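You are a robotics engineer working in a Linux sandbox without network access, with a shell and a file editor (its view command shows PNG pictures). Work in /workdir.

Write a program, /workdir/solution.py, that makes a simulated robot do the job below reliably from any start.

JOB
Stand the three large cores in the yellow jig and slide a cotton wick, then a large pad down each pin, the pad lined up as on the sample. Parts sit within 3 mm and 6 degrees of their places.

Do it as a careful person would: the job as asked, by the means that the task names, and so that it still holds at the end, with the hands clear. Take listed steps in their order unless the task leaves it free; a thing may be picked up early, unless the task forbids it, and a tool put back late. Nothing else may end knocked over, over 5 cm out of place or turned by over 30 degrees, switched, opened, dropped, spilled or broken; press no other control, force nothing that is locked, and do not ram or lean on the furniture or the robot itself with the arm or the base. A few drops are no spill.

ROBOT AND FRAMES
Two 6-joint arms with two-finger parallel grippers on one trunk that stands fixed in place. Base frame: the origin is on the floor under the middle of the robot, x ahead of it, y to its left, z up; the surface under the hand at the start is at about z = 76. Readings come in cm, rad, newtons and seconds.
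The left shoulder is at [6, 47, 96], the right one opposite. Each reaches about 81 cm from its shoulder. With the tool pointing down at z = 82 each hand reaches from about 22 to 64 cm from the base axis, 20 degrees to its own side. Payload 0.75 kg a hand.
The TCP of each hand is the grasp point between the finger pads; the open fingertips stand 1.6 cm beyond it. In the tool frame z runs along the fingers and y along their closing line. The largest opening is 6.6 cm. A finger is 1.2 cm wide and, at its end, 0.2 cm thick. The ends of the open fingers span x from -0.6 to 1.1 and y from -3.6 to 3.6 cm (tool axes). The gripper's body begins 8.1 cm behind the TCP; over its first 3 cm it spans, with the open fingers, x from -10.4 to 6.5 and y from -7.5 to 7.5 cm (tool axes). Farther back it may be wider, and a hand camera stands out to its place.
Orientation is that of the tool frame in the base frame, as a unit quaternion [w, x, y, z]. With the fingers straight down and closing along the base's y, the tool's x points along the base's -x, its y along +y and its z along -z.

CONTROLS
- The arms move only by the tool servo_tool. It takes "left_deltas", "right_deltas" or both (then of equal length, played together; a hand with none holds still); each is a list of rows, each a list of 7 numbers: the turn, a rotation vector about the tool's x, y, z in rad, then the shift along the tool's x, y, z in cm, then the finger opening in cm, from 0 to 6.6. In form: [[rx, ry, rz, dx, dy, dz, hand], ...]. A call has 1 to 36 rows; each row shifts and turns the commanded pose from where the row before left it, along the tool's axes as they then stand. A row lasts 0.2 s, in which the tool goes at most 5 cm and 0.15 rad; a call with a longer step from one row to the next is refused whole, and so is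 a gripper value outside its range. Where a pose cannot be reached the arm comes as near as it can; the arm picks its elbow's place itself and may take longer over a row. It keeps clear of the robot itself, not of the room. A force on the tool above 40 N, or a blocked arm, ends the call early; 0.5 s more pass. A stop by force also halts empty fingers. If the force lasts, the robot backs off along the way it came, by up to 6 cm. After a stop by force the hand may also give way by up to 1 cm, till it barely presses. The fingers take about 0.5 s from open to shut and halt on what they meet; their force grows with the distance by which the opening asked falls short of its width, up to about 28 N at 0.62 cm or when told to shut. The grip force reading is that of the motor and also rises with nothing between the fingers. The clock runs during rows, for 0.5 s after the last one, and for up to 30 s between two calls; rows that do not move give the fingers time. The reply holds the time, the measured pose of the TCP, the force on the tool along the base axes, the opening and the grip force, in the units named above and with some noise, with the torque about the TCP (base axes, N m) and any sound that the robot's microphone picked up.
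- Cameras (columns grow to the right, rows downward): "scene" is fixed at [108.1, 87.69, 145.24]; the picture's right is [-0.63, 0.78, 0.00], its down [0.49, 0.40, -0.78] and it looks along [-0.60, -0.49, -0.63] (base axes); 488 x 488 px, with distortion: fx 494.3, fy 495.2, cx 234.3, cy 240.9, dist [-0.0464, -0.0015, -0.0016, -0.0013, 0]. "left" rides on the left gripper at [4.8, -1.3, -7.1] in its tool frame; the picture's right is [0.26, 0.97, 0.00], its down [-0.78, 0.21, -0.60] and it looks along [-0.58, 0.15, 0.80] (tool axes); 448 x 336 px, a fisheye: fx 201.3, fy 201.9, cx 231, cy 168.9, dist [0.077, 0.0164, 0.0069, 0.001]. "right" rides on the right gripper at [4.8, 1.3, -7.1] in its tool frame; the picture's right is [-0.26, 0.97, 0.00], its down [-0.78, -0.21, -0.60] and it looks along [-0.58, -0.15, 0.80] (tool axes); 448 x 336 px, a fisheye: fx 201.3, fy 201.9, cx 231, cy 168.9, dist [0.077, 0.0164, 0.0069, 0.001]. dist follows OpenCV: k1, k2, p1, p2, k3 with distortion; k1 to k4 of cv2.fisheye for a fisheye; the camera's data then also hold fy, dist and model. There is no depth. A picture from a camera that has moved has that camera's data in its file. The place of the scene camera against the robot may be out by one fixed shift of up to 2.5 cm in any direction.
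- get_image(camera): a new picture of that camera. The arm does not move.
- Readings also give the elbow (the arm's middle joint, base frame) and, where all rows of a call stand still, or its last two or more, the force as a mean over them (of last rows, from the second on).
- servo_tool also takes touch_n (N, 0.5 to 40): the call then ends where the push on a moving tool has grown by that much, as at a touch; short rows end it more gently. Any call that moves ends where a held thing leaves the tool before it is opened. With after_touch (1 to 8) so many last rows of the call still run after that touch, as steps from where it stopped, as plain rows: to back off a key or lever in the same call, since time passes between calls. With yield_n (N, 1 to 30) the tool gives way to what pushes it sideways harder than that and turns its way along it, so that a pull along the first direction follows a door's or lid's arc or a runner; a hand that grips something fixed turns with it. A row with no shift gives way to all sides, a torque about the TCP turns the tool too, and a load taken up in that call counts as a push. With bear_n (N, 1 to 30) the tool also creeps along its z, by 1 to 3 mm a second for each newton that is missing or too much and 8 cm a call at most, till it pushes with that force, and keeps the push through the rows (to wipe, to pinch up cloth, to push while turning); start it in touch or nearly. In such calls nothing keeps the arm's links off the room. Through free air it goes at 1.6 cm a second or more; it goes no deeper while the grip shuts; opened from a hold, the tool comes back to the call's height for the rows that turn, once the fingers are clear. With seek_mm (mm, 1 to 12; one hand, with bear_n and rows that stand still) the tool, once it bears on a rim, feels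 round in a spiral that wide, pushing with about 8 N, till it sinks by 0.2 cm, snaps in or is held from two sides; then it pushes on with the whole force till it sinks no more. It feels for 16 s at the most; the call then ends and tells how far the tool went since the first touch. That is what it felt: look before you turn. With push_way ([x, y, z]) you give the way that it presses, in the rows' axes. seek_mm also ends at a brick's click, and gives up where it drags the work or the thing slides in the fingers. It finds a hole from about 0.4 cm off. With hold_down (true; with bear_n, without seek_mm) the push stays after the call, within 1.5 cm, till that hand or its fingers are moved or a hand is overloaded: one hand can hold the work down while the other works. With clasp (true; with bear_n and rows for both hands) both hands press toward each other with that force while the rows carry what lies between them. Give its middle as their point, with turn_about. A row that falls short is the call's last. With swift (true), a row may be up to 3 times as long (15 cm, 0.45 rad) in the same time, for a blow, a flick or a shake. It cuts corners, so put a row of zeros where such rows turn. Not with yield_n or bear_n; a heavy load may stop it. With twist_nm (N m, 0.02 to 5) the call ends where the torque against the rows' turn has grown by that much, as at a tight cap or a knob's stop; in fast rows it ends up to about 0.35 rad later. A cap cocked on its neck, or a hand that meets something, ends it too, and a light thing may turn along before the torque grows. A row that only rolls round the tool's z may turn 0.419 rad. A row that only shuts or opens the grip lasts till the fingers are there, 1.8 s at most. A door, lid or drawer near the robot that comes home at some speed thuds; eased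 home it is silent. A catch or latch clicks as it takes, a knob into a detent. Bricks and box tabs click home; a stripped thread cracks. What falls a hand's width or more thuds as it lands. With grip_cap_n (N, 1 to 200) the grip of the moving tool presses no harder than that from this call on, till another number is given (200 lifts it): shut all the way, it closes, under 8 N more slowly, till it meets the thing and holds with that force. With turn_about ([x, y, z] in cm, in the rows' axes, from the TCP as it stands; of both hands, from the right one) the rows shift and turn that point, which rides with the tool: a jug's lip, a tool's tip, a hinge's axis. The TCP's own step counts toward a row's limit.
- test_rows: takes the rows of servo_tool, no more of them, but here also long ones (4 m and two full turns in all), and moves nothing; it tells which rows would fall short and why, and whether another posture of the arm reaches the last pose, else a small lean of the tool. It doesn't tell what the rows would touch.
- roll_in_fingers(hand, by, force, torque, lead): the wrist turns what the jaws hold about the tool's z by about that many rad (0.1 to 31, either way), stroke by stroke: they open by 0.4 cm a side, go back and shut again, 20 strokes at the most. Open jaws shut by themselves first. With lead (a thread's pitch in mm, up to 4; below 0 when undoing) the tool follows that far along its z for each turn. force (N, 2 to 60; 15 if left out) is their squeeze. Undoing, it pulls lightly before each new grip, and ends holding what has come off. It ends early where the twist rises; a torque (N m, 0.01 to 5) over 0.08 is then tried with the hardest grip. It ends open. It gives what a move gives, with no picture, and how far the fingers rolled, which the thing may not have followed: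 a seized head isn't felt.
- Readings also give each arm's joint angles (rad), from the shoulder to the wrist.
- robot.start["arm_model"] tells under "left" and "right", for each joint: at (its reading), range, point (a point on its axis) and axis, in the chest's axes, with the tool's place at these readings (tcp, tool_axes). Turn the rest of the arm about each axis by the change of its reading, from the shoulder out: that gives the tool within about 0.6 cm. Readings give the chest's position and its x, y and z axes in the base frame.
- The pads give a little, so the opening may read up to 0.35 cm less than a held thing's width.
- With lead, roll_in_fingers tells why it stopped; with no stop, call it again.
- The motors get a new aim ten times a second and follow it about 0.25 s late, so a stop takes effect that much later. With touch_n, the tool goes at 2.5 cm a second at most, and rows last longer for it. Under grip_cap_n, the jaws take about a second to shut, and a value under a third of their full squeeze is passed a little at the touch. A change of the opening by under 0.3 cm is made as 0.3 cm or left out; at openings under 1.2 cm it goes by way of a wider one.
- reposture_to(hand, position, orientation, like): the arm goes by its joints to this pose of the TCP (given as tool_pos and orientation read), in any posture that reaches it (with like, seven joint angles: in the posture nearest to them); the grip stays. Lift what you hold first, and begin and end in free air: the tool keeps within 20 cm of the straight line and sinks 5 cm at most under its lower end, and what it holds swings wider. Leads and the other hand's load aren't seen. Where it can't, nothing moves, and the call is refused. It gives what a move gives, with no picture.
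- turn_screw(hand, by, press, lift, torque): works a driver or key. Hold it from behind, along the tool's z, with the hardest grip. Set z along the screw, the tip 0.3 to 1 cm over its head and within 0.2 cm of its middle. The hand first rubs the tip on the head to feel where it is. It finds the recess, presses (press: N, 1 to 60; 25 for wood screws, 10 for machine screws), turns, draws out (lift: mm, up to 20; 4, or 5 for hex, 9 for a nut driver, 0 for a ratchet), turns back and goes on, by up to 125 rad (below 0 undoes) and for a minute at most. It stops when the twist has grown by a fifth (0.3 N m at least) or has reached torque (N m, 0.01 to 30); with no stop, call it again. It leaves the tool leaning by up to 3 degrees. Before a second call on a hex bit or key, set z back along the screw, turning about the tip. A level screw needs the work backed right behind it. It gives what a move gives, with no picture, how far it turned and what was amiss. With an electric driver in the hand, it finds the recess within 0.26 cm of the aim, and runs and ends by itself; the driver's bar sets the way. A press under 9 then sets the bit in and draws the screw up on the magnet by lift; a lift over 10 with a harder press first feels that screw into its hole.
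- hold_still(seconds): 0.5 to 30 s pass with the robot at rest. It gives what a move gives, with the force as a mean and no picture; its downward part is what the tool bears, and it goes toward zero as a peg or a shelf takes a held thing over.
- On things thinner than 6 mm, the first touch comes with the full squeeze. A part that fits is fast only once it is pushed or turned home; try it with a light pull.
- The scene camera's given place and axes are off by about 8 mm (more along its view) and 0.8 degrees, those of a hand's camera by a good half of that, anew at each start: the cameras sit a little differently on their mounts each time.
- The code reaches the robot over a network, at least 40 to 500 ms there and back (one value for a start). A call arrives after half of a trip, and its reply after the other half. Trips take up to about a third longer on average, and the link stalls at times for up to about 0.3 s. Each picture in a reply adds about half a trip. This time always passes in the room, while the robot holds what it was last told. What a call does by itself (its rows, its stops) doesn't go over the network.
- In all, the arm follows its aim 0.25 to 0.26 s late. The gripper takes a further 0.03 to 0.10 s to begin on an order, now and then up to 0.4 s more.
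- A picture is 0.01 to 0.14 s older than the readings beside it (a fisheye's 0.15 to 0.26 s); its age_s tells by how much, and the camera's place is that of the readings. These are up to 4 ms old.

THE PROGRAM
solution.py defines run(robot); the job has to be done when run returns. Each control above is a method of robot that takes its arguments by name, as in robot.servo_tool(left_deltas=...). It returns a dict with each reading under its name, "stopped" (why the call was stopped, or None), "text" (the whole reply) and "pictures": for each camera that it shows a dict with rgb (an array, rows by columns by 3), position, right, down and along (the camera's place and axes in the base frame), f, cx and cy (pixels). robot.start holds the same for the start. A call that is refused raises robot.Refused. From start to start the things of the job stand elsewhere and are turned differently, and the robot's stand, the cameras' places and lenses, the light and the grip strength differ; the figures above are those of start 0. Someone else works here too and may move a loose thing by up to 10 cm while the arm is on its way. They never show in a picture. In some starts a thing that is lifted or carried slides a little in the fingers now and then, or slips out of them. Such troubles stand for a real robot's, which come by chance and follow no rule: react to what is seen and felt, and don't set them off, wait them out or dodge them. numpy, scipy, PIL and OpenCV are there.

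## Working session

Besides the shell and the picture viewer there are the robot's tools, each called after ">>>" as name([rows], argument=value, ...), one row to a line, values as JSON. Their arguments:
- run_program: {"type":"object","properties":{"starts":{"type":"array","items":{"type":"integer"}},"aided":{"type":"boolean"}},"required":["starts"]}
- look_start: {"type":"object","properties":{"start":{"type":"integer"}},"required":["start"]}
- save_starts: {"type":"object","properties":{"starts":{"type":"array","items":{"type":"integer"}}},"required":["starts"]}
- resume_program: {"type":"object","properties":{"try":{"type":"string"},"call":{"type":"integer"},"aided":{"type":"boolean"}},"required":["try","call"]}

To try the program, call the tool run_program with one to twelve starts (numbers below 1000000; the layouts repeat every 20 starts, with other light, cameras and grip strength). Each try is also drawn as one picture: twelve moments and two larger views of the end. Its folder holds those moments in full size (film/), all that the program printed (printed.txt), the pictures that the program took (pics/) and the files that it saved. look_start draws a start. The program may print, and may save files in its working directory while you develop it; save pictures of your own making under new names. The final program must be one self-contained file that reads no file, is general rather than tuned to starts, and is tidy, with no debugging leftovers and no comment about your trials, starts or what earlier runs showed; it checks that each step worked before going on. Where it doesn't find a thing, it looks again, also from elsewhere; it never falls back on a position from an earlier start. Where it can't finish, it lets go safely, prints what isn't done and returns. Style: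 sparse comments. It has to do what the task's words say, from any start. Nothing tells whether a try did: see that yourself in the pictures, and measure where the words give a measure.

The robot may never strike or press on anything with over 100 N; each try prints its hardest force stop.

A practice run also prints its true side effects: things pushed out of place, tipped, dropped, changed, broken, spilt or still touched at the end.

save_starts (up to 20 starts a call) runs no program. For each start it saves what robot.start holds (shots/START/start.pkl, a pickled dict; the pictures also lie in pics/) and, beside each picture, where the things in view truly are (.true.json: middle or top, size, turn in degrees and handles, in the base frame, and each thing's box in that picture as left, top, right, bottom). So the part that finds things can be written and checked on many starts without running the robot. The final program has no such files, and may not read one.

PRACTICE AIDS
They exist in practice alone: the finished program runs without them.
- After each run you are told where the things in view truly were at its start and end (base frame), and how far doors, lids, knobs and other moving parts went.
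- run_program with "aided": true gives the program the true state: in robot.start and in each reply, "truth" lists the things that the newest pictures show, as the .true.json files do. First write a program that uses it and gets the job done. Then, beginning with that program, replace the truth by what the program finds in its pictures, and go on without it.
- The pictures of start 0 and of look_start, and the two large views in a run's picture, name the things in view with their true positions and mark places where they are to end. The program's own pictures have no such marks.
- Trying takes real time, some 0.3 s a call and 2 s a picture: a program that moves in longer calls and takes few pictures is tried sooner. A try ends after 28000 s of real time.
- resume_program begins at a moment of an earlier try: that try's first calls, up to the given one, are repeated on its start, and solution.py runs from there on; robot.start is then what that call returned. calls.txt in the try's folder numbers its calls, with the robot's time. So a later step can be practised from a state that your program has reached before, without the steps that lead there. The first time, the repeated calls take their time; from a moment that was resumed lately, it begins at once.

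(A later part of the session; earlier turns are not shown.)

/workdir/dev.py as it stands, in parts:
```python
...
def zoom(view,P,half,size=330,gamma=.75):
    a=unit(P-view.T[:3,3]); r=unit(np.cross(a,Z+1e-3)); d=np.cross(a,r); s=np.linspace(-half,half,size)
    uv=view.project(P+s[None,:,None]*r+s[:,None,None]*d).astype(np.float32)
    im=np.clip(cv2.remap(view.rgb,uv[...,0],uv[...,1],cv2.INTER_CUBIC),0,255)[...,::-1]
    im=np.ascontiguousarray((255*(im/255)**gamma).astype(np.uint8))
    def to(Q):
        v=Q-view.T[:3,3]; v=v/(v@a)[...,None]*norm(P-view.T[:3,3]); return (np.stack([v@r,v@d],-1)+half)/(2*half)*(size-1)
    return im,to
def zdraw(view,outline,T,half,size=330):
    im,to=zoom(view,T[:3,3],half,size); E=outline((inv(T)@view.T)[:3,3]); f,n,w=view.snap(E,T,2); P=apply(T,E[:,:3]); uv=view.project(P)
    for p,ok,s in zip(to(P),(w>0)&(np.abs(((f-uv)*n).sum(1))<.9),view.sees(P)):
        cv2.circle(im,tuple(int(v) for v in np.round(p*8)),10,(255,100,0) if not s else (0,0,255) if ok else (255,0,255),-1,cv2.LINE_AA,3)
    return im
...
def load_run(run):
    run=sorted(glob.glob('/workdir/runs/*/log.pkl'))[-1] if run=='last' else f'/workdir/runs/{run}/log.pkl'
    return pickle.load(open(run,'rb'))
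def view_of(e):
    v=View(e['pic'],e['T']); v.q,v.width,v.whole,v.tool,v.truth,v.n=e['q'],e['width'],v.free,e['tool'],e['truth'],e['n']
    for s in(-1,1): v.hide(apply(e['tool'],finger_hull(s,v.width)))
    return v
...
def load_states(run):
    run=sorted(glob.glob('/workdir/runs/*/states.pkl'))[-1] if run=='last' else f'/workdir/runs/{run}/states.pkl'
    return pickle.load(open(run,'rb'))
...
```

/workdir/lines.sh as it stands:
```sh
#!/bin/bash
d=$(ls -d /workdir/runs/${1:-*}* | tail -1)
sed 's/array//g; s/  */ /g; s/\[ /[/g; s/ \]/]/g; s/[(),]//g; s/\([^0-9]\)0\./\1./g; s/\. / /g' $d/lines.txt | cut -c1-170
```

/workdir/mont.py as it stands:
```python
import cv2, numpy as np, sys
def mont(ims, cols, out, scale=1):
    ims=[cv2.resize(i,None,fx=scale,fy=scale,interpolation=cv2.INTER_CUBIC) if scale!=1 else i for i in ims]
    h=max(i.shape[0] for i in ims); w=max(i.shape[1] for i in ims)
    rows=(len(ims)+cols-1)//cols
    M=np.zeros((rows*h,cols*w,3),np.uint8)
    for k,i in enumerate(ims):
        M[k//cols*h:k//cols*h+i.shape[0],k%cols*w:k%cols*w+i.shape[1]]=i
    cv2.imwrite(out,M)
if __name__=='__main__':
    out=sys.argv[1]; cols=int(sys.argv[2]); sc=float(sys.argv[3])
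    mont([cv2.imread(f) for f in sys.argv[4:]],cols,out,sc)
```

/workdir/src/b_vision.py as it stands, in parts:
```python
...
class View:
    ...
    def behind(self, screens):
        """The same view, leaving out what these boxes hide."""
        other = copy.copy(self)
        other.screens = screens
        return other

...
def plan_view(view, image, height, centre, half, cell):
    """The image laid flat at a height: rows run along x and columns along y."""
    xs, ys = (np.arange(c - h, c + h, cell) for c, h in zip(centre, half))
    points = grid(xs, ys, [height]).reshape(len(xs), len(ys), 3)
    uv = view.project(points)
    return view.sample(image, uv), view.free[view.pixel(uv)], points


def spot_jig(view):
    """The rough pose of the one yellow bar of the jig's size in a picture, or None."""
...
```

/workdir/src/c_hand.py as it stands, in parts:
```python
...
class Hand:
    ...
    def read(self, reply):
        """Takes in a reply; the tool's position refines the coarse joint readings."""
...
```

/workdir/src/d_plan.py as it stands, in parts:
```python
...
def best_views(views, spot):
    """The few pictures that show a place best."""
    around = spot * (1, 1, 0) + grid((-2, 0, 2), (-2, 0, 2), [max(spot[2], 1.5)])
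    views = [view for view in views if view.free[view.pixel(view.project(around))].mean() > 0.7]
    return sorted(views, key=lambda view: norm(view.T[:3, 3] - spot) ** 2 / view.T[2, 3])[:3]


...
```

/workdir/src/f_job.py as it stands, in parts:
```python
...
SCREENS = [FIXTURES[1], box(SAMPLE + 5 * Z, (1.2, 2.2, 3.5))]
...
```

>>> run_program(starts=[7,9,11,13,15,17], aided=true)

```text
start 7: the program ran to its end; ended at 744 s after 342 calls; force stops 0; side effects: none; picture: runs/018_start7/film.png
truly, at the start (base frame, cm): large core middle [36.6, 19.1, 77.3], turned 116.0 degrees; cotton wick middle [38.0, -7.9, 77.8], turned -90.0 degrees; large pad middle [31.8, -6.4, 77.2], turned -147.0 degrees; large core middle [34.8, 9.9, 77.3], turned 79.0 degrees; cotton wick middle [38.0, -11.5, 77.8], turned -90.0 degrees; large pad middle [41.6, -21.2, 77.2], turned 33.0 degrees; large core middle [38.6, 0.6, 77.3], turned 95.0 degrees; cotton wick middle [38.0, -15.1, 77.8], turned -90.0 degrees; large pad middle [50.0, -20.9, 77.2], turned 2.0 degrees; bench scale tare button middle [57.4, 11.5, 77.9], slid to -0.0 (shut 0.0, open 0.2); batch card middle [61.0, -3.0, 76.1], turned -86.0 degrees
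truly, at the end (base frame, cm): large core middle [48.5, -0.4, 81.2], turned 90.0 degrees; cotton wick middle [48.5, -0.4, 83.1], turned -134.0 degrees; large pad middle [48.5, -7.0, 83.0], turned -91.0 degrees; large core middle [48.5, -7.0, 81.2], turned 90.0 degrees; large pad middle [48.5, -0.4, 83.0], turned 91.0 degrees; large core middle [48.5, -13.6, 81.2], turned 90.0 degrees; large pad middle [48.6, -13.5, 83.0], turned 91.0 degrees; vaporiser core middle [61.3, 50.1, 77.2], turned 97.0 degrees; vaporiser core middle [62.5, 40.9, 77.2], turned 78.0 degrees; vaporiser core middle [60.5, 45.3, 77.2], turned 82.0 degrees; vaporiser core middle [60.7, 36.3, 77.2], turned -86.0 degrees; core tray middle [68.5, 43.5, 78.1], turned -90.0 degrees
truly, parts that move: bench scale tare button slides from 0 (shut) to 2 (open) mm: -0 at the start, -0 to -0 on the way, -0 at the end
Done: each of the three cores stands in the jig with its wick and its pad.

start 9: the program ran to its end; ended at 557 s after 251 calls; force stops 0; side effects: none; picture: runs/018_start9/film.png
truly, at the start (base frame, cm): large core middle [48.4, 31.5, 77.3], turned 126.0 degrees; cotton wick middle [38.0, 2.1, 77.8], turned -90.0 degrees; large pad middle [37.3, -20.3, 77.2], turned 35.0 degrees; large core middle [40.9, 22.1, 77.3], turned 85.0 degrees; cotton wick middle [38.0, -1.5, 77.8], turned -90.0 degrees; large pad middle [40.6, -13.2, 77.2], turned -39.0 degrees; large core middle [37.6, 7.1, 77.3], turned 99.0 degrees; cotton wick middle [38.0, -5.1, 77.8], turned -90.0 degrees; large pad middle [49.9, -13.7, 77.2], turned -91.0 degrees; bench scale tare button middle [57.4, 21.5, 77.9], slid to -0.0 (shut 0.0, open 0.2); batch card middle [61.0,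 7.0, 76.1], turned -86.0 degrees; sponge middle [73.0, -19.0, 77.6]
truly, at the end (base frame, cm): large core middle [48.5, 9.5, 81.2], turned 90.0 degrees; cotton wick middle [48.5, 9.5, 83.1], turned -7.0 degrees; large pad middle [37.3, -20.3, 77.2], turned 35.0 degrees; large core middle [48.5, 2.9, 81.2], turned 90.0 degrees; cotton wick middle [48.4, 2.9, 83.1], turned -53.0 degrees; large pad middle [40.6, -13.2, 77.2], turned -39.0 degrees; large core middle [48.5, -3.6, 81.2], turned 90.0 degrees; cotton wick middle [38.9, 0.5, 77.0], turned -26.0 degrees; large pad middle [49.9, -13.7, 77.2], turned -91.0 degrees; batch card middle [61.0, 7.0, 76.1], turned -86.0 degrees; bench scale tare button middle [57.4, 21.5, 77.9], slid to -0.0 (shut 0.0, open 0.2); rubber stamp middle [73.0, 7.0, 79.9], turned -90.0 degrees; bench scale middle [66.0, 27.0, 76.9], turned -90.0 degrees; ink pad middle [73.5, -5.0, 76.8], turned -90.0 degrees; sponge middle [73.0, -19.0, 77.6]; vaporiser core middle [60.8, 46.3, 77.2], turned -86.0 degrees
truly, parts that move: bench scale tare button slides from 0 (shut) to 2 (open) mm: -0 at the start, -0 to -0 on the way, -0 at the end
Setback: the wick has left the fingers.
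Setback: no way was found to handle a wick.
Setback: no way was found to handle a wick.
Setback: no way was found to handle a wick.
Setback: no way was found to handle a wick.
Setback: no way was found to handle a wick.
Setback: no way was found to handle a wick.
Setback: no way was found to handle a wick.
Setback: no way was found to handle a wick.
cut

start 11: the program ran to its end; ended at 1032 s after 496 calls; force stops 0; side effects: none; picture: runs/018_start11/film.png
truly, at the start (base frame, cm): large core middle [46.3, 34.0, 77.3], turned 87.0 degrees; cotton wick middle [38.0, 2.1, 77.8], turned -90.0 degrees; large pad middle [42.6, -11.3, 77.2], turned -177.0 degrees; large core middle [38.7, 25.2, 77.3], turned 62.0 degrees; cotton wick middle [38.0, -1.5, 77.8], turned -90.0 degrees; large pad middle [43.3, -17.7, 77.2], turned 106.0 degrees; large core middle [34.6, 15.5, 77.3], turned 83.0 degrees; cotton wick middle [38.0, -5.1, 77.8], turned -90.0 degrees; large pad middle [32.3, -2.0, 77.2], turned -69.0 degrees; batch card middle [61.0, 7.0, 76.1], turned -86.0 degrees; bench scale tare button middle [57.4, 21.5, 77.9], slid to -0.0 (shut 0.0, open 0.2)
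truly, at the end (base frame, cm): large core middle [48.5, 9.5, 81.2], turned 90.0 degrees; cotton wick middle [48.5, 9.5, 83.1], turned 1.0 degrees; large pad middle [48.6, -3.6, 83.0], turned -100.0 degrees; large core middle [48.5, -3.6, 81.2], turned 90.0 degrees; cotton wick middle [48.4, 3.0, 83.1], turned -80.0 degrees; large pad middle [48.8, -3.6, 86.4], turned -98.0 degrees; large core middle [48.5, 3.0, 81.2], turned 90.0 degrees; cotton wick middle [48.5, -3.6, 83.1], turned 169.0 degrees; large pad middle [32.3, -2.0, 77.2], turned -69.0 degrees; vaporiser core middle [62.5, 50.9, 77.2], turned 78.0 degrees; vaporiser core middle [60.8, 46.3, 77.2], turned -86.0 degrees; vaporiser core middle [60.6, 55.3, 77.2], turned 82.0 degrees; vaporiser core middle [61.3, 60.1, 77.2], turned 97.0 degrees; bench scale tare button middle [57.4, 21.5, 77.9], slid to -0.0 (shut 0.0, open 0.2)
truly, parts that move: bench scale tare button slides from 0 (shut) to 2 (open) mm: -0 at the start, -0 to -0 on the way, -0 at the end
Setback: a pad is not where it was.
Setback: a pad does not sit right yet.
Setback: a pad does not sit right yet.
Setback: a pad does not sit right yet.
Setback: a pad does not sit right yet.
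Setback: a pad does not sit right yet.
Setback: a pad does not sit right yet.
Setback: a pad does not sit right yet.
Setback: a pad does not sit right yet.
The job is not finished.
Pocket 1 from the right lacks its pad.
Pocket 2 from the right lacks its pad.
Pocket 3 from the right lacks its pad.

start 13: the program ran to its end; ended at 820 s after 355 calls; force stops 0; side effects: none; picture: runs/018_start13/film.png
truly, at the start (base frame, cm): large core middle [34.3, 32.7, 77.3], turned 105.0 degrees; cotton wick middle [33.0, 2.1, 77.8], turned -90.0 degrees; large pad middle [50.3, -12.0, 77.2], turned 175.0 degrees; large core middle [29.5, 22.4, 77.3], turned 82.0 degrees; cotton wick middle [33.0, -1.5, 77.8], turned -90.0 degrees; large pad middle [32.8, -20.6, 77.2], turned 158.0 degrees; large core middle [29.6, 13.2, 77.3], turned 99.0 degrees; cotton wick middle [33.0, -5.1, 77.8], turned -90.0 degrees; large pad middle [27.5, 5.4, 77.2], turned -139.0 degrees; bench scale tare button middle [52.4, 21.5, 77.9], slid to -0.0 (shut 0.0, open 0.2); bench scale middle [61.0, 27.0, 76.9], turned -90.0 degrees; batch card middle [56.0, 7.0, 76.1], turned -86.0 degrees; vaporiser core middle [55.8, 46.3, 77.2], turned -86.0 degrees; vaporiser core middle [57.5, 50.9, 77.2], turned 78.0 degrees; rubber stamp middle [68.0, 7.0, 79.9], turned -90.0 degrees
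truly, at the end (base frame, cm): large core middle [43.5, 9.5, 81.2], turned 90.0 degrees; cotton wick middle [43.5, 9.6, 83.1], turned 0.0 degrees; large pad middle [43.5, -3.6, 83.0], turned -89.0 degrees; large core middle [43.5, -3.6, 81.2], turned 90.0 degrees; cotton wick middle [43.5, 3.1, 83.1], turned -2.0 degrees; large pad middle [43.5, 9.6, 83.0], turned -90.0 degrees; large core middle [43.5, 3.0, 81.2], turned 90.0 degrees; large pad middle [43.5, 3.1, 83.0], turned -91.0 degrees; vaporiser core middle [57.5, 50.9, 77.2], turned 78.0 degrees; vaporiser core middle [55.8, 46.3, 77.2], turned -86.0 degrees; vaporiser core middle [55.6, 55.3, 77.2], turned 82.0 degrees; vaporiser core middle [56.3, 60.1, 77.2], turned 97.0 degrees; bench scale tare button middle [52.4, 21.5, 77.9], slid to -0.0 (shut 0.0, open 0.2); core tray middle [63.5, 53.5, 78.1], turned -90.0 degrees; bench scale middle [61.0, 27.0, 76.9], turned -90.0 degrees; finished core middle [66.7, 53.2, 77.3], turned 81.0 degrees
truly, parts that move: bench scale tare button slides from 0 (shut) to 2 (open) mm: -0 at the start, -0 to -0 on the way, -0 at the end
Setback: a core is not where it was.
Setback: a core is not where it was.
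Done: each of the three cores stands in the jig with its wick and its pad.

start 15: the program ran to its end; ended at 67 s after 24 calls; force stops 0; side effects: none; picture: runs/018_start15/film.png
truly, at the start (base frame, cm): large core middle [41.7, 34.3, 77.3], turned 102.0 degrees; cotton wick middle [43.0, 7.1, 77.8], turned -90.0 degrees; large pad middle [37.2, -4.3, 77.2], turned -36.0 degrees; large core middle [45.8, 26.6, 77.3], turned 85.0 degrees; cotton wick middle [43.0, 3.5, 77.8], turned -90.0 degrees; large pad middle [60.6, -7.9, 77.2], turned -105.0 degrees; large core middle [43.9, 17.6, 77.3], turned 64.0 degrees; cotton wick middle [43.0, -0.1, 77.8], turned -90.0 degrees; large pad middle [55.0, -11.6, 77.2], turned -96.0 degrees; bench scale tare button middle [62.4, 26.5, 77.9], slid to -0.0 (shut 0.0, open 0.2); batch card middle [66.0, 12.0, 76.1], turned -86.0 degrees; bench scale middle [71.0, 32.0, 76.9], turned -90.0 degrees; vaporiser core middle [65.8, 51.3, 77.2], turned -86.0 degrees
truly, at the end (base frame, cm): large core middle [41.7, 34.3, 77.3], turned 102.0 degrees; cotton wick middle [43.0, 7.1, 77.8], turned -90.0 degrees; large pad middle [37.2, -4.3, 77.2], turned -36.0 degrees; large core middle [45.8, 26.6, 77.3], turned 85.0 degrees; cotton wick middle [43.0, 3.5, 77.8], turned -90.0 degrees; large pad middle [60.6, -7.9, 77.2], turned -105.0 degrees; large core middle [43.9, 17.6, 77.3], turned 64.0 degrees; cotton wick middle [43.0, -0.1, 77.8], turned -90.0 degrees; large pad middle [55.0, -11.6, 77.2], turned -96.0 degrees; bench scale tare button middle [62.4, 26.5, 77.9], slid to -0.0 (shut 0.0, open 0.2); vaporiser core middle [65.8, 51.3, 77.2], turned -86.0 degrees; vaporiser core middle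 [67.5, 55.9, 77.2], turned 78.0 degrees
truly, parts that move: bench scale tare button slides from 0 (shut) to 2 (open) mm: -0 at the start, -0 to -0 on the way, -0 at the end
Stopping: the jig was not found.
The job is not finished.
Pocket 1 from the right lacks its core, wick, pad.
Pocket 2 from the right lacks its core, wick, pad.
Pocket 3 from the right lacks its core, wick, pad.

start 17: the program ran to its end; ended at 917 s after 405 calls; force stops 0; side effects: none; picture: runs/018_start17/film.png
truly, at the start (base frame, cm): large core middle [53.1, 30.9, 77.3], turned 75.0 degrees; cotton wick middle [43.0, 2.1, 77.8], turned -90.0 degrees; large pad middle [38.2, -13.8, 77.2], turned -60.0 degrees; large core middle [40.5, 24.2, 77.3], turned 76.0 degrees; cotton wick middle [43.0, -1.5, 77.8], turned -90.0 degrees; large pad middle [41.8, -24.9, 77.2], turned 110.0 degrees; large core middle [43.8, 14.1, 77.3], turned 73.0 degrees; cotton wick middle [43.0, -5.1, 77.8], turned -90.0 degrees; large pad middle [45.4, -17.7, 77.2], turned 101.0 degrees; bench scale tare button middle [62.4, 21.5, 77.9], slid to -0.0 (shut 0.0, open 0.2); batch card middle [66.0, 7.0, 76.1], turned -86.0 degrees; bench scale middle [71.0, 27.0, 76.9], turned -90.0 degrees; rubber stamp middle [78.0, 7.0, 79.9], turned -90.0 degrees
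truly, at the end (base frame, cm): large core middle [53.5, 3.0, 81.2], turned 90.0 degrees; large pad middle [53.5, 9.6, 83.0], turned -90.0 degrees; large core middle [53.5, -3.6, 81.2], turned 90.0 degrees; cotton wick middle [53.5, 9.6, 83.1], turned -90.0 degrees; large pad middle [53.6, -3.6, 83.0], turned 91.0 degrees; large core middle [53.5, 9.6, 81.2], turned 90.0 degrees; large pad middle [53.5, 3.0, 83.0], turned 89.0 degrees; vaporiser core middle [67.5, 50.9, 77.2], turned 78.0 degrees; vaporiser core middle [65.8, 46.3, 77.2], turned -86.0 degrees; bench scale tare button middle [62.4, 21.5, 77.9], slid to -0.0 (shut 0.0, open 0.2)
truly, parts that move: bench scale tare button slides from 0 (shut) to 2 (open) mm: -0 at the start, -0 to -0 on the way, -0 at the end
Done: each of the three cores stands in the jig with its wick and its pad.
```

```bash
cd /workdir; export OMP_NUM_THREADS=1; cat > t2.py <<'E'
exec(open('dev.py').read())
L=load_run('018_start15'); P=[e for e in L if e['k']=='pic']
print([(e['n'],e['hand']) for e in P])
ims=[e['pic']['rgb'][...,::-1] for e in P[-6:]]
cv2.imwrite('o.png',np.vstack([np.hstack(ims[:3]),np.hstack(ims[3:])]))
for e in P[-4:]:
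    v=view_of(e); print(spot_jig(v))
E
python3 t2.py; ./lines.sh 018_start11 | grep -v "settle\|track\|spot" | awk '/MOVE pad/{f=1} f' | cut -c1-140 | head -70
```

```text
[(0, 'left'), (1, 'left'), (2, 'left'), (3, 'left'), (4, 'left'), (5, 'left'), (6, 'right'), (7, 'right'), (8, 'right'), (9, 'right')]
None
None
None
None
460 MOVE pad right [-5.9 -14.3] 4.4 55d -6.6 
467 locate pad [68] sup .92 n 64 moved [-.02 -.06 .03 -1.4 .1 -.7] true [-.01 .11 -.1] 90 90 0
467 locate pad [68] sup .88 n 58 moved [.02 -.05 .05  .4 -.4] true [-.05 .1  -.16] 90 89 1
467 locate pad [68] sup .94 n 64 moved [.06 -.07 .02 .6 -.1 -.6] true [.01 .03 -.17] 90 89 1
470 locate pad [68 69] sup .84 n 128 moved [- .02 -.05 .1 - -.8] true [-.03 .03 -.01] 90 89 0
473 locate pad [68 69 70] sup .81 n 186 moved [-.01 -.01 .04 .1 .1 .2] true [-.03 .05 -.05] 90 88 0
476 grip 3.46 3.8 [-1.2 .6 -.4]
478 in hand [.31 .01 .71] [-.11 .01 -.12 - .8 .4] [-.05 .07 -.2] 90 87 0
478 vantage -3.0 3.0 .99
485 in hand [.29 .01 .73] [-.13 .01 -.1 1 .9 1.3] [.04 -.09 .04] 177 0 -1
485 vantage -3.0 3.0 1.19
488 slid sup .74 n 39 [-.04 - .07 -.7 1.7 -1.]
488 in hand [.28 .01 .74] [-.14 .01 -.09 .5 1 .8] [.07 -.11 .08] 177 0 -2
488 locate core [72 73] sup .98 n 108 moved [-.03 .09 -.03 -.1 .3 -.] true [.03 -.09 -.02] 0 0 0
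495 in hand [.25 .01 .77] [-.16 .01 -.06 -.4 1.2 .] [.02 -.07 .08] 177 1 -2
495 over [.09 .06 .3 -.4 .5 1.1]
498 in hand [.25 .01 .75] [-.17 .01 -.07 -.7 .7 -.2] [.06 -.04 .13] 177 0 -3
498 dipped [-.03 -.16 -1.35 -.1 -.3 .1] [-.2 -1.9 -1.2]
503 eased 4.01 .1
512 locate pad [77] sup .85 n 84 moved [-.02 .1 .05 .1 1.4 6.8] true [.02 -.1  -.02] 180 1 -1
512 misfit [.11 .05 1.36 6.81]
512 CHECKPOINT 237 cpu 122
512 MOVE pad right [- -6.5] 2.5 40d -6.6 ADJUST
521 locate pad [78] sup .78 n 68 moved [.19 -.43 .07 .6 .5 -2.] true [-.17 .32 -.09] 180 2 1
521 locate pad [78] sup .00 n 0 moved [   -  -.] true [-.04 .05 -.11] 90 89 0
521 locate pad [78] sup .84 n 64 moved [.09 .16 .04 - -.1 -.9] true [-.02 -.2  -.19] 90 90 1
524 locate pad [78 79] sup .56 n 137 moved [.12 -.48 .06 -.2 .1 -2.5] true [-.1  .38 -.07] 180 1 2
524 TROUBLE a pad is not where it was
541 locate pad [82] sup .87 n 75 moved [.03 .06 -.01 -1 .8 .2] true [.04 -.09 -.14] 90 89 0
541 pad [.77 [1.4 22.9] [-1.37 -29.45 5.76] 180 90 22]
541 CHECKPOINT 250 cpu 137
541 MOVE pad right [-5.2 -20.8] 4.4 110t -6.6 
558 locate pad [84] sup .98 n 58 moved [-.04 -.03 .04 -.1 -.2 .1] true [  .09 -.16] 90 89 0
561 locate pad [84 85] sup .91 n 116 moved [-.03 -.03 .04 -.3 .1 .1] true [-.01 .09 -.15] 90 89 0
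565 locate pad [84 85 86] sup .74 n 174 moved [.02 .01 -.02 -.2 .1 .1] true [-.03 .08 -.14] 90 89 0
568 grip 3.42 3.0 [-1.5 -3.3 -.2]
570 in hand [.49 .01 1.01] [.03 .01 - -.7 2 -.3] [-.05 .09 -.08] 90 89 0
570 vantage -3.0 3.0 .74
581 in hand [.49 .01 .99] [.04 .01 -.02 .5 2.3 .3] [.05   .17] 179 0 1
581 vantage -3.0 3.0 .95
584 in hand [.49 .01 1.] [.03 .01 -.01 .5 2.4 .4] [.09 -.06 .18] 178 0 0
584 locate core [88 89] sup .54 n 96 moved [.05 .09 -.07 .1 .2 -.] true [-.05 -.09 .02] 0 0 0
589 slid sup .70 n 47 [.01 .01 -.03 -.5 .5 -.5]
589 in hand [.48 .01 .98] [.03 .01 -.03 .4 2.4 .3] [.1  -.11 .19] 179 1 0
589 over [.03 .01 .44 -.4 .3 -.1]
592 in hand [.48 .02 .98] [.02 .02 -.03 - 1.7 -.] [.16 -.04 .17] 179 1 -1
592 dipped [ -.04 -1.24 -.1 -.8 .6] [4.9 10.2 -3.5]
596 eased 3.95 1.2
598 down 2.4 [.04 .01 2.74 .1 -.2 .2] [-.4 .6 1.6] 4.2 4.1
601 down 1.2 [.19 .08 1.86 .2 -.7 .1] [2 5.7 .7] 4.07 1.4
604 down 1.2 [.22 .11 1.84 - -.8 .1] [.3 1.4 1.5] 4.1 2.1
607 down 1.2 [.22 .09 1.6 .3 -.5 .] [2.4 4.1 .6] 4.1 1.4
610 down -.15 [.14 -.02 .31 .4 -.5 -.2] [-1.1 -3.5 1.7] 4.03 .9
619 locate pad [93] sup .55 n 74 moved [-.01 .1 -.03 .3 1.5 6.8] true [.01   .06] 180 2 2
619 locate pad [93] sup .62 n 84 moved [-.06 .1 .18 .3 .7 -19.3] true [.06 -  -.15] 180 1 -2
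619 locate pad [93] sup .57 n 79 moved [.25 .13 .32 .2 1.4 3.] true [-.25 -.03 -.29] 180 1 36
619 locate pad [93] sup .43 n 82 moved [.14 .27 .48 .3 .6 -24.3] true [-.14 -.17 -.45] 180 1 -27
619 locate pad [93] sup .48 n 82 moved [.14 .25 .21 .4 .3 18.5] true [-.14 -.15 -.18] 180 1 50
619 locate pad [93] sup .27 n 83 moved [.01 -.08 .08 .2 -.3 6.6] true [-.01 .18 -.05] 180 0 -88
619 locate pad [93] sup .76 n 71 moved [.13 .06 .55 - 2 10.8] true [.17 -.06 -.02] 180 2 -6
619 misfit [.15 3.45 1.99 10.8]
619 CHECKPOINT 284 cpu 145
619 MOVE pad right [.1 -6.5] 2.5 40d -6.6 ADJUST
630 locate pad [94] sup .86 n 72 moved [.25 -.26 .01 1.6 -.5 -6.4] true [-.08 .2  -.03] 180 2 1
633 locate pad [94 95] sup .82 n 136 moved [.21 -.09 -.1 1.7 -.9 -6.4] true [-.04 .03 .09] 180 2 1
638 locate pad [94 95 96] sup .81 n 197 moved [.02 -.02 .01 .1 -.1 -.5] true [-.07 .05 .08] 180 2 1
640 STOP stopped in row 3 right hand: the held thing left the tool; the commanded pose is now the measured one
640 grip 2.13 2.0 [.8 -.1 -.2]
647 turned [.08 .04 3.48 .3  -.4] [2.6 2.8 -1.5] 2.13 1.4
650 down 2.4 [.01 .12 2.64 .4 .2 -.2] [3.1 2.8 -.6] 2.13 1.7
```

View /workdir/o.png

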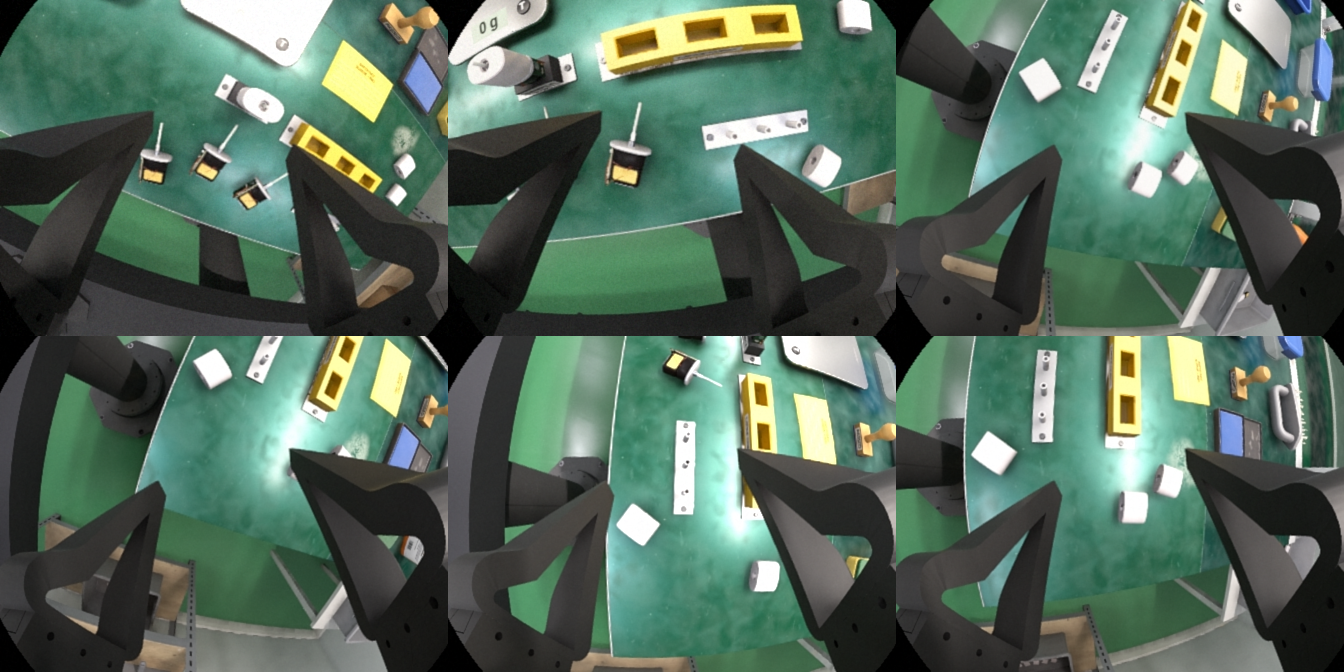

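```bash
cd /workdir; export OMP_NUM_THREADS=1; cat > t2.py <<'E'
exec(open('dev.py').read())
L=load_run('018_start15'); P=[e for e in L if e['k']=='pic']
ims=[]
for e in [P[0]]+P[-4:]:
    view=view_of(e); r, g, b = np.moveaxis(view.rgb, -1, 0)
    yellow = ((np.minimum(r, g) > 1.45 * b + 12) & (np.abs(r - g) < 0.25 * r)).astype(np.float32)
    flat, free, points = plan_view(view, yellow, 2.2, (0, 0), (30, 40), 0.25)
    rgb=plan_view(view, view.rgb, 2.2, (0, 0), (30, 40), 0.25)[0][...,::-1].copy(); rgb[~free]*=.4
    ims.append(np.vstack([rgb,np.dstack([flat*255]*3)]))
cv2.imwrite('o.png',np.hstack(ims))
L=load_run('018_start11'); P=[e for e in L if e['k']=='pic']; ims=[]
for n in (77,78,79,93):
    e=[x for x in L if x['k']=='note' and x['views'][-1]==n and x['T'][2,3]>5][0]
    ims.append(zdraw(view_of(P[n]).behind(e['screens'][-1]),pad_outline,e['T'],5,400))
cv2.imwrite('o.png',np.vstack([cv2.imread('o.png'),np.hstack(ims)]))
E
python3 t2.py
```

```text
[ WARN:0@1.515] global loadsave.cpp:1063 imwrite_ Unsupported depth image for selected encoder is fallbacked to CV_8U.
```

View /workdir/o.png

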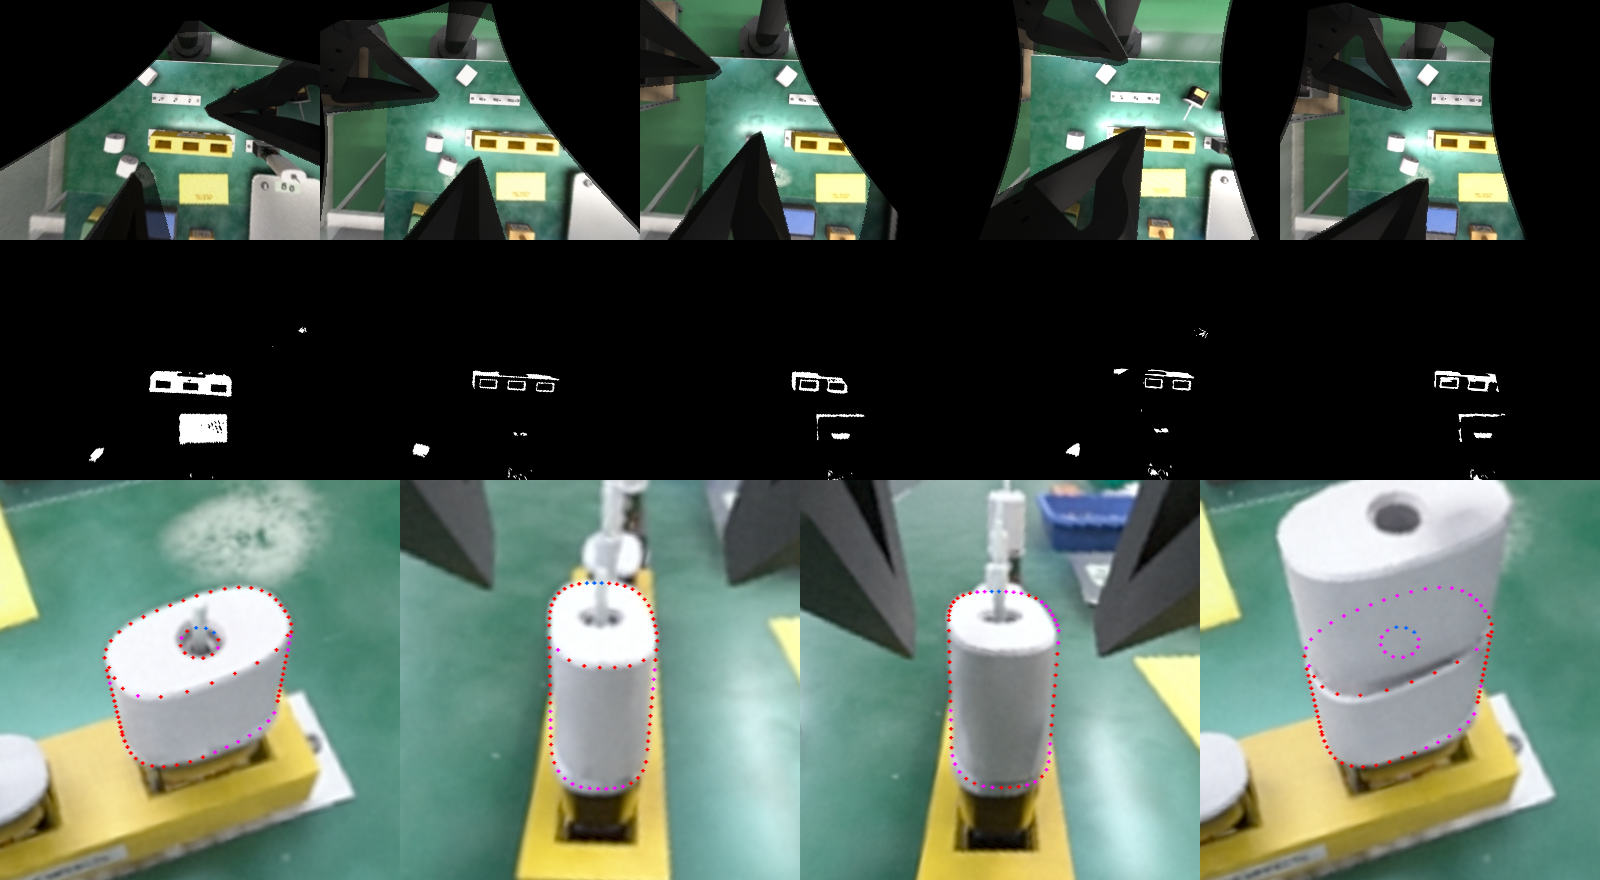

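```bash
cd /workdir; export OMP_NUM_THREADS=1; ./lines.sh 018_start9 | grep -v "settle\|spot" | awk '/MOVE wick/{f++} f>=3' | cut -c1-140 | head -40; cat > t2.py <<'E'
exec(open('dev.py').read())
L=load_run('018_start11'); P=[e for e in L if e['k']=='pic']; S=load_states('018_start11'); ims=[]
T=[p[1] for p in S[250]['parts'] if p[0]=='pad' and p[1][1,3]>20][0]; print(T)
vs=[view_of(e) for e in P[80:84]]
for v in best_views(vs,T[:3,3]): ims.append(zdraw(v.behind(SCREENS),pad_outline,T,7,400))
L=load_run('018_start9'); P=[e for e in L if e['k']=='pic']; S=load_states('018_start9')
T=[p[1] for p in S[max(S)]['parts'] if p[0]=='wick' and not p[2]][0]; print(T)
vs=[view_of(e) for e in P[-4:]]
i2=[zdraw(v,wick_outline,T,4,400) for v in vs]
cv2.imwrite('o.png',np.vstack([np.hstack((ims*4)[:4]),np.hstack(i2)]))
E
python3 t2.py
```

```text
511 MOVE wick left [-10.5 -.9] .8 25d 6.6 
516 locate wick [79] sup .78 n 50 moved [.05 -.03    -.] true [-.04 .03 -.] 0 0 -88
518 locate wick [79 80] sup .79 n 100 moved [.07 -.02 .03 .1 .4 .] true [-.06 .02 -.03] 0 0 -88
526 locate wick [79 80 81] sup .81 n 150 moved [.02 .03 .04  .4 -.] true [-.08 -.01 -.07] 0 1 -88
529 grip .72 17.2 [2.1 -1.7 -.6]
531 track 82 sup 1.00 n 22 .72 16.4
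531 in hand [.44 .02 1.46] [.08 .02 .03 -.3 .2 .1] [-.1  .02 -.07] 1 0 83
531 vantage .0 3.0 1.36
537 track 83 sup .96 n 23 .72 16.7
537 in hand [.43 .01 1.46] [.08 .01 .03 -.5 - .2] [-.26 .03 .05] 1 0 83
537 vantage .0 3.0 1.36
540 track 84 sup .95 n 22 .7 17.5
540 in hand [.44 .01 1.46] [.09 .01 .02 -.6 .1 .3] [-.21 -  .06] 1 0 83
540 locate core [83 84] sup .88 n 143 moved [.05 -.05 -.02 -.2 .9 .3] true [-.05 .05 -.03] 0 1 1
545 track 85 sup .95 n 22 .7 17.0
545 in hand [.44 .01 1.46] [.08 .01 .03 -.7 -.1 .2] [-.22 .01 .1] 0 1 84
545 over [.05 -.07 .47  -.1 .2]
548 dipped [-.12 .02 -1.33 .1 .2 -.2] [-2 1.2 -2.7]
551 down 1.2 [-.04 -.01 1.08  .2 .1] [2 -2 -1.7] .7 17.2
553 down -.15 [.14 -.04 -.02 - -.1 -.] [4.1 -3.1 1.] .7 16.8
557 locate wick [86] sup .88 n 41 moved [.02 -.1 .04 .2 -.4 -.1] true [-.02   .01] 0 0 83
557 misfit [.11 .04 .47 .09]
557 CHECKPOINT 251 cpu 107
557 TROUBLE no way was found to handle a wick
557 CHECKPOINT 251 cpu 108
557 TROUBLE no way was found to handle a wick
557 CHECKPOINT 251 cpu 108
557 TROUBLE no way was found to handle a wick
557 CHECKPOINT 251 cpu 109
557 TROUBLE no way was found to handle a wick
557 CHECKPOINT 251 cpu 109
557 TROUBLE no way was found to handle a wick
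557 CHECKPOINT 251 cpu 110
557 TROUBLE no way was found to handle a wick
557 CHECKPOINT 251 cpu 110
557 TROUBLE no way was found to handle a wick
557 CHECKPOINT 251 cpu 111
557 TROUBLE no way was found to handle a wick
[[ 0.27  -0.005  0.963  1.374]
 [ 0.963 -0.003 -0.27  22.851]
 [ 0.004  1.     0.004  1.235]
 [ 0.     0.     0.     1.   ]]
[[ 0.94   0.001  0.342 15.894]
 [ 0.342 -0.001 -0.94  43.97 ]
 [-0.     1.    -0.002  0.393]
 [ 0.     0.     0.     1.   ]]
```

View /workdir/o.png

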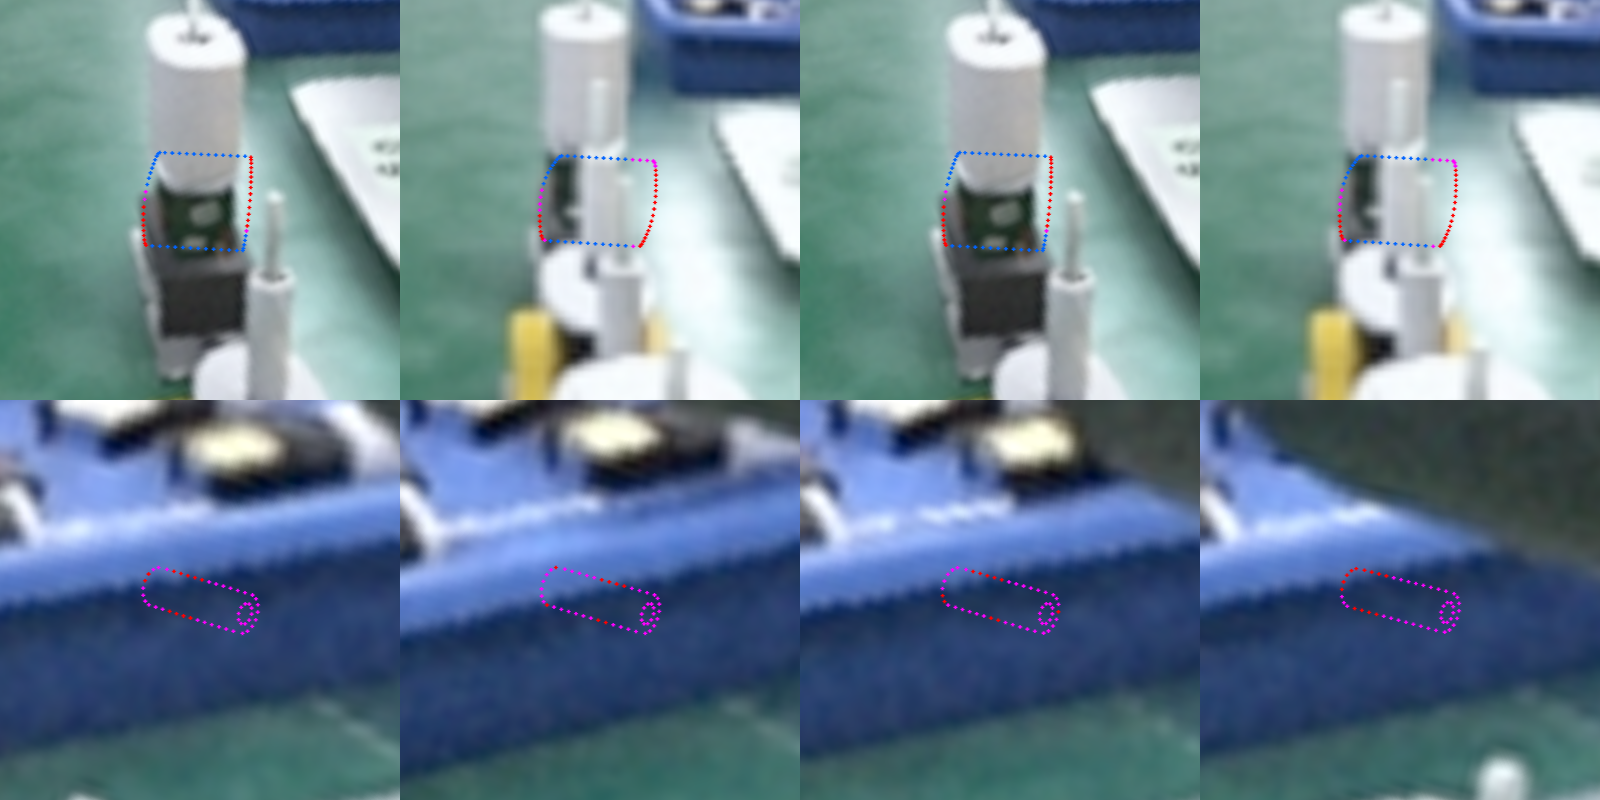

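```bash
cd /workdir; export OMP_NUM_THREADS=1; ./lines.sh 018_start9 | grep -v "settle" | grep -B14 -A34 "left the fingers" | cut -c1-140 | grep -v spot; cat > t2.py <<'E'
exec(open('dev.py').read())
L=load_run('018_start9'); P=[e for e in L if e['k']=='pic']; S=load_states('018_start9'); O=S[min(S)]['origin']
c=np.array([38.9,.5,77.0])-O
ims=[]
for e in P:
    if any(t['name']=='cotton wick' and abs(t['centre'][2]-77)<.2 for t in e['truth']) and len(ims)<8:
        v=view_of(e); ims.append(zoom(v,c,6,400,1)[0]); print(e['n'],round(e['t']),norm(v.T[:3,3]-c).round(0),[(t['centre'],t['yaw'],t.get('tilt')) for t in e['truth'] if t['name']=='cotton wick' and t['centre'][2]<77.5])
ims+=[0*ims[0]]*8
cv2.imwrite('o.png',np.vstack([np.hstack(ims[:4]),np.hstack(ims[4:8])]))
E
python3 t2.py
```

```text
376 track 55 sup .10 n 15 .5 11.2
376 slid sup .40 n 16 [.26 .03 -.27 -.5 3.6 .2]
376 in hand [.41  1.34] [-   -  .] [-.26 -.01 -.33] 17 0 -83
376 locate core [54 55] sup .88 n 138 moved [.14 -.04 .1 -.3 .9 -.4] true [-.14 -.06 -.15] 0 1 0
381 track 56 sup .15 n 13 .5 10.9
381 slid sup .38 n 24 [.61  .31 -.1 1.6 .1]
381 in hand [.41  1.34] [-   -  .] [-.27 -.05 -.37] 17 1 -83
381 over [- -.02 .42 -.1 .2 -.1]
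384 dipped [.06 -.24 -.39 -.5  .3] [-4.9 5.3 3.9]
387 vantage .0 3.0 1.36
389 track 57 sup .30 n 14 .48 9.8
389 slid sup .42 n 33 [1.06 - .52 -.2 .1 .1]
389 in hand [.41  1.34] [-   -  .] [-.12 -.27 -.54] 18 0 83
389 vantage .0 3.0 1.36
393 TROUBLE the wick has left the fingers
416 locate pad [60] sup .95 n 38 moved [-.1 -.09 .04 -.4 -.1 -.2] true [.1  .09 -.17] 90 90 0
416 locate pad [61 62 60] sup .89 n 184 moved [.03 -.02 .03 1.3 -.2 -.1] true [.05 .03 -.09] 90 88 1
416 locate pad [59] sup .97 n 71 moved [.01 -.09  -.4 .5 -2.1] true [.02 .04 -.14] 90 90 1
416 locate wick [61] sup .24 n 50 moved [-.13 -.03 .05 -.1 .6 .] true [.14 3.63 -.05] 0 1 -90
416 wick []
453 locate pad [63 64 65] sup .91 n 192 moved [.06 .16 -.02 1.3 .4 -.6] true [.04 -.06 -.15] 90 89 0
453 locate pad [66 65] sup .92 n 128 moved [-.01 .01 .04 -.2 -1.8 -.] true [.06 .02 -.13] 90 90 1
453 locate pad [64 63 65] sup .85 n 192 moved [-.04 .13 .01 -1.3 .5 2.3] true [.06 -.08 -.15] 90 89 -2
453 locate wick [64 65] sup .25 n 100 moved [-.14 .12 .11 .1 .7 .] true [.15 3.48 -.11] 0 1 90
74 481 12.0 [([38.9, 0.5, 77.0], -26.0, 90)]
75 484 20.0 [([38.9, 0.5, 77.0], -26.0, 90)]
76 488 22.0 [([38.9, 0.5, 77.0], -26.0, 90)]
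77 498 20.0 [([38.9, 0.5, 77.0], -26.0, 90)]
78 511 20.0 [([38.9, 0.5, 77.0], -26.0, 90)]
79 516 18.0 [([38.9, 0.5, 77.0], -26.0, 90)]
80 518 14.0 [([38.9, 0.5, 77.0], -26.0, 90)]
81 526 12.0 [([38.9, 0.5, 77.0], -26.0, 90)]
```

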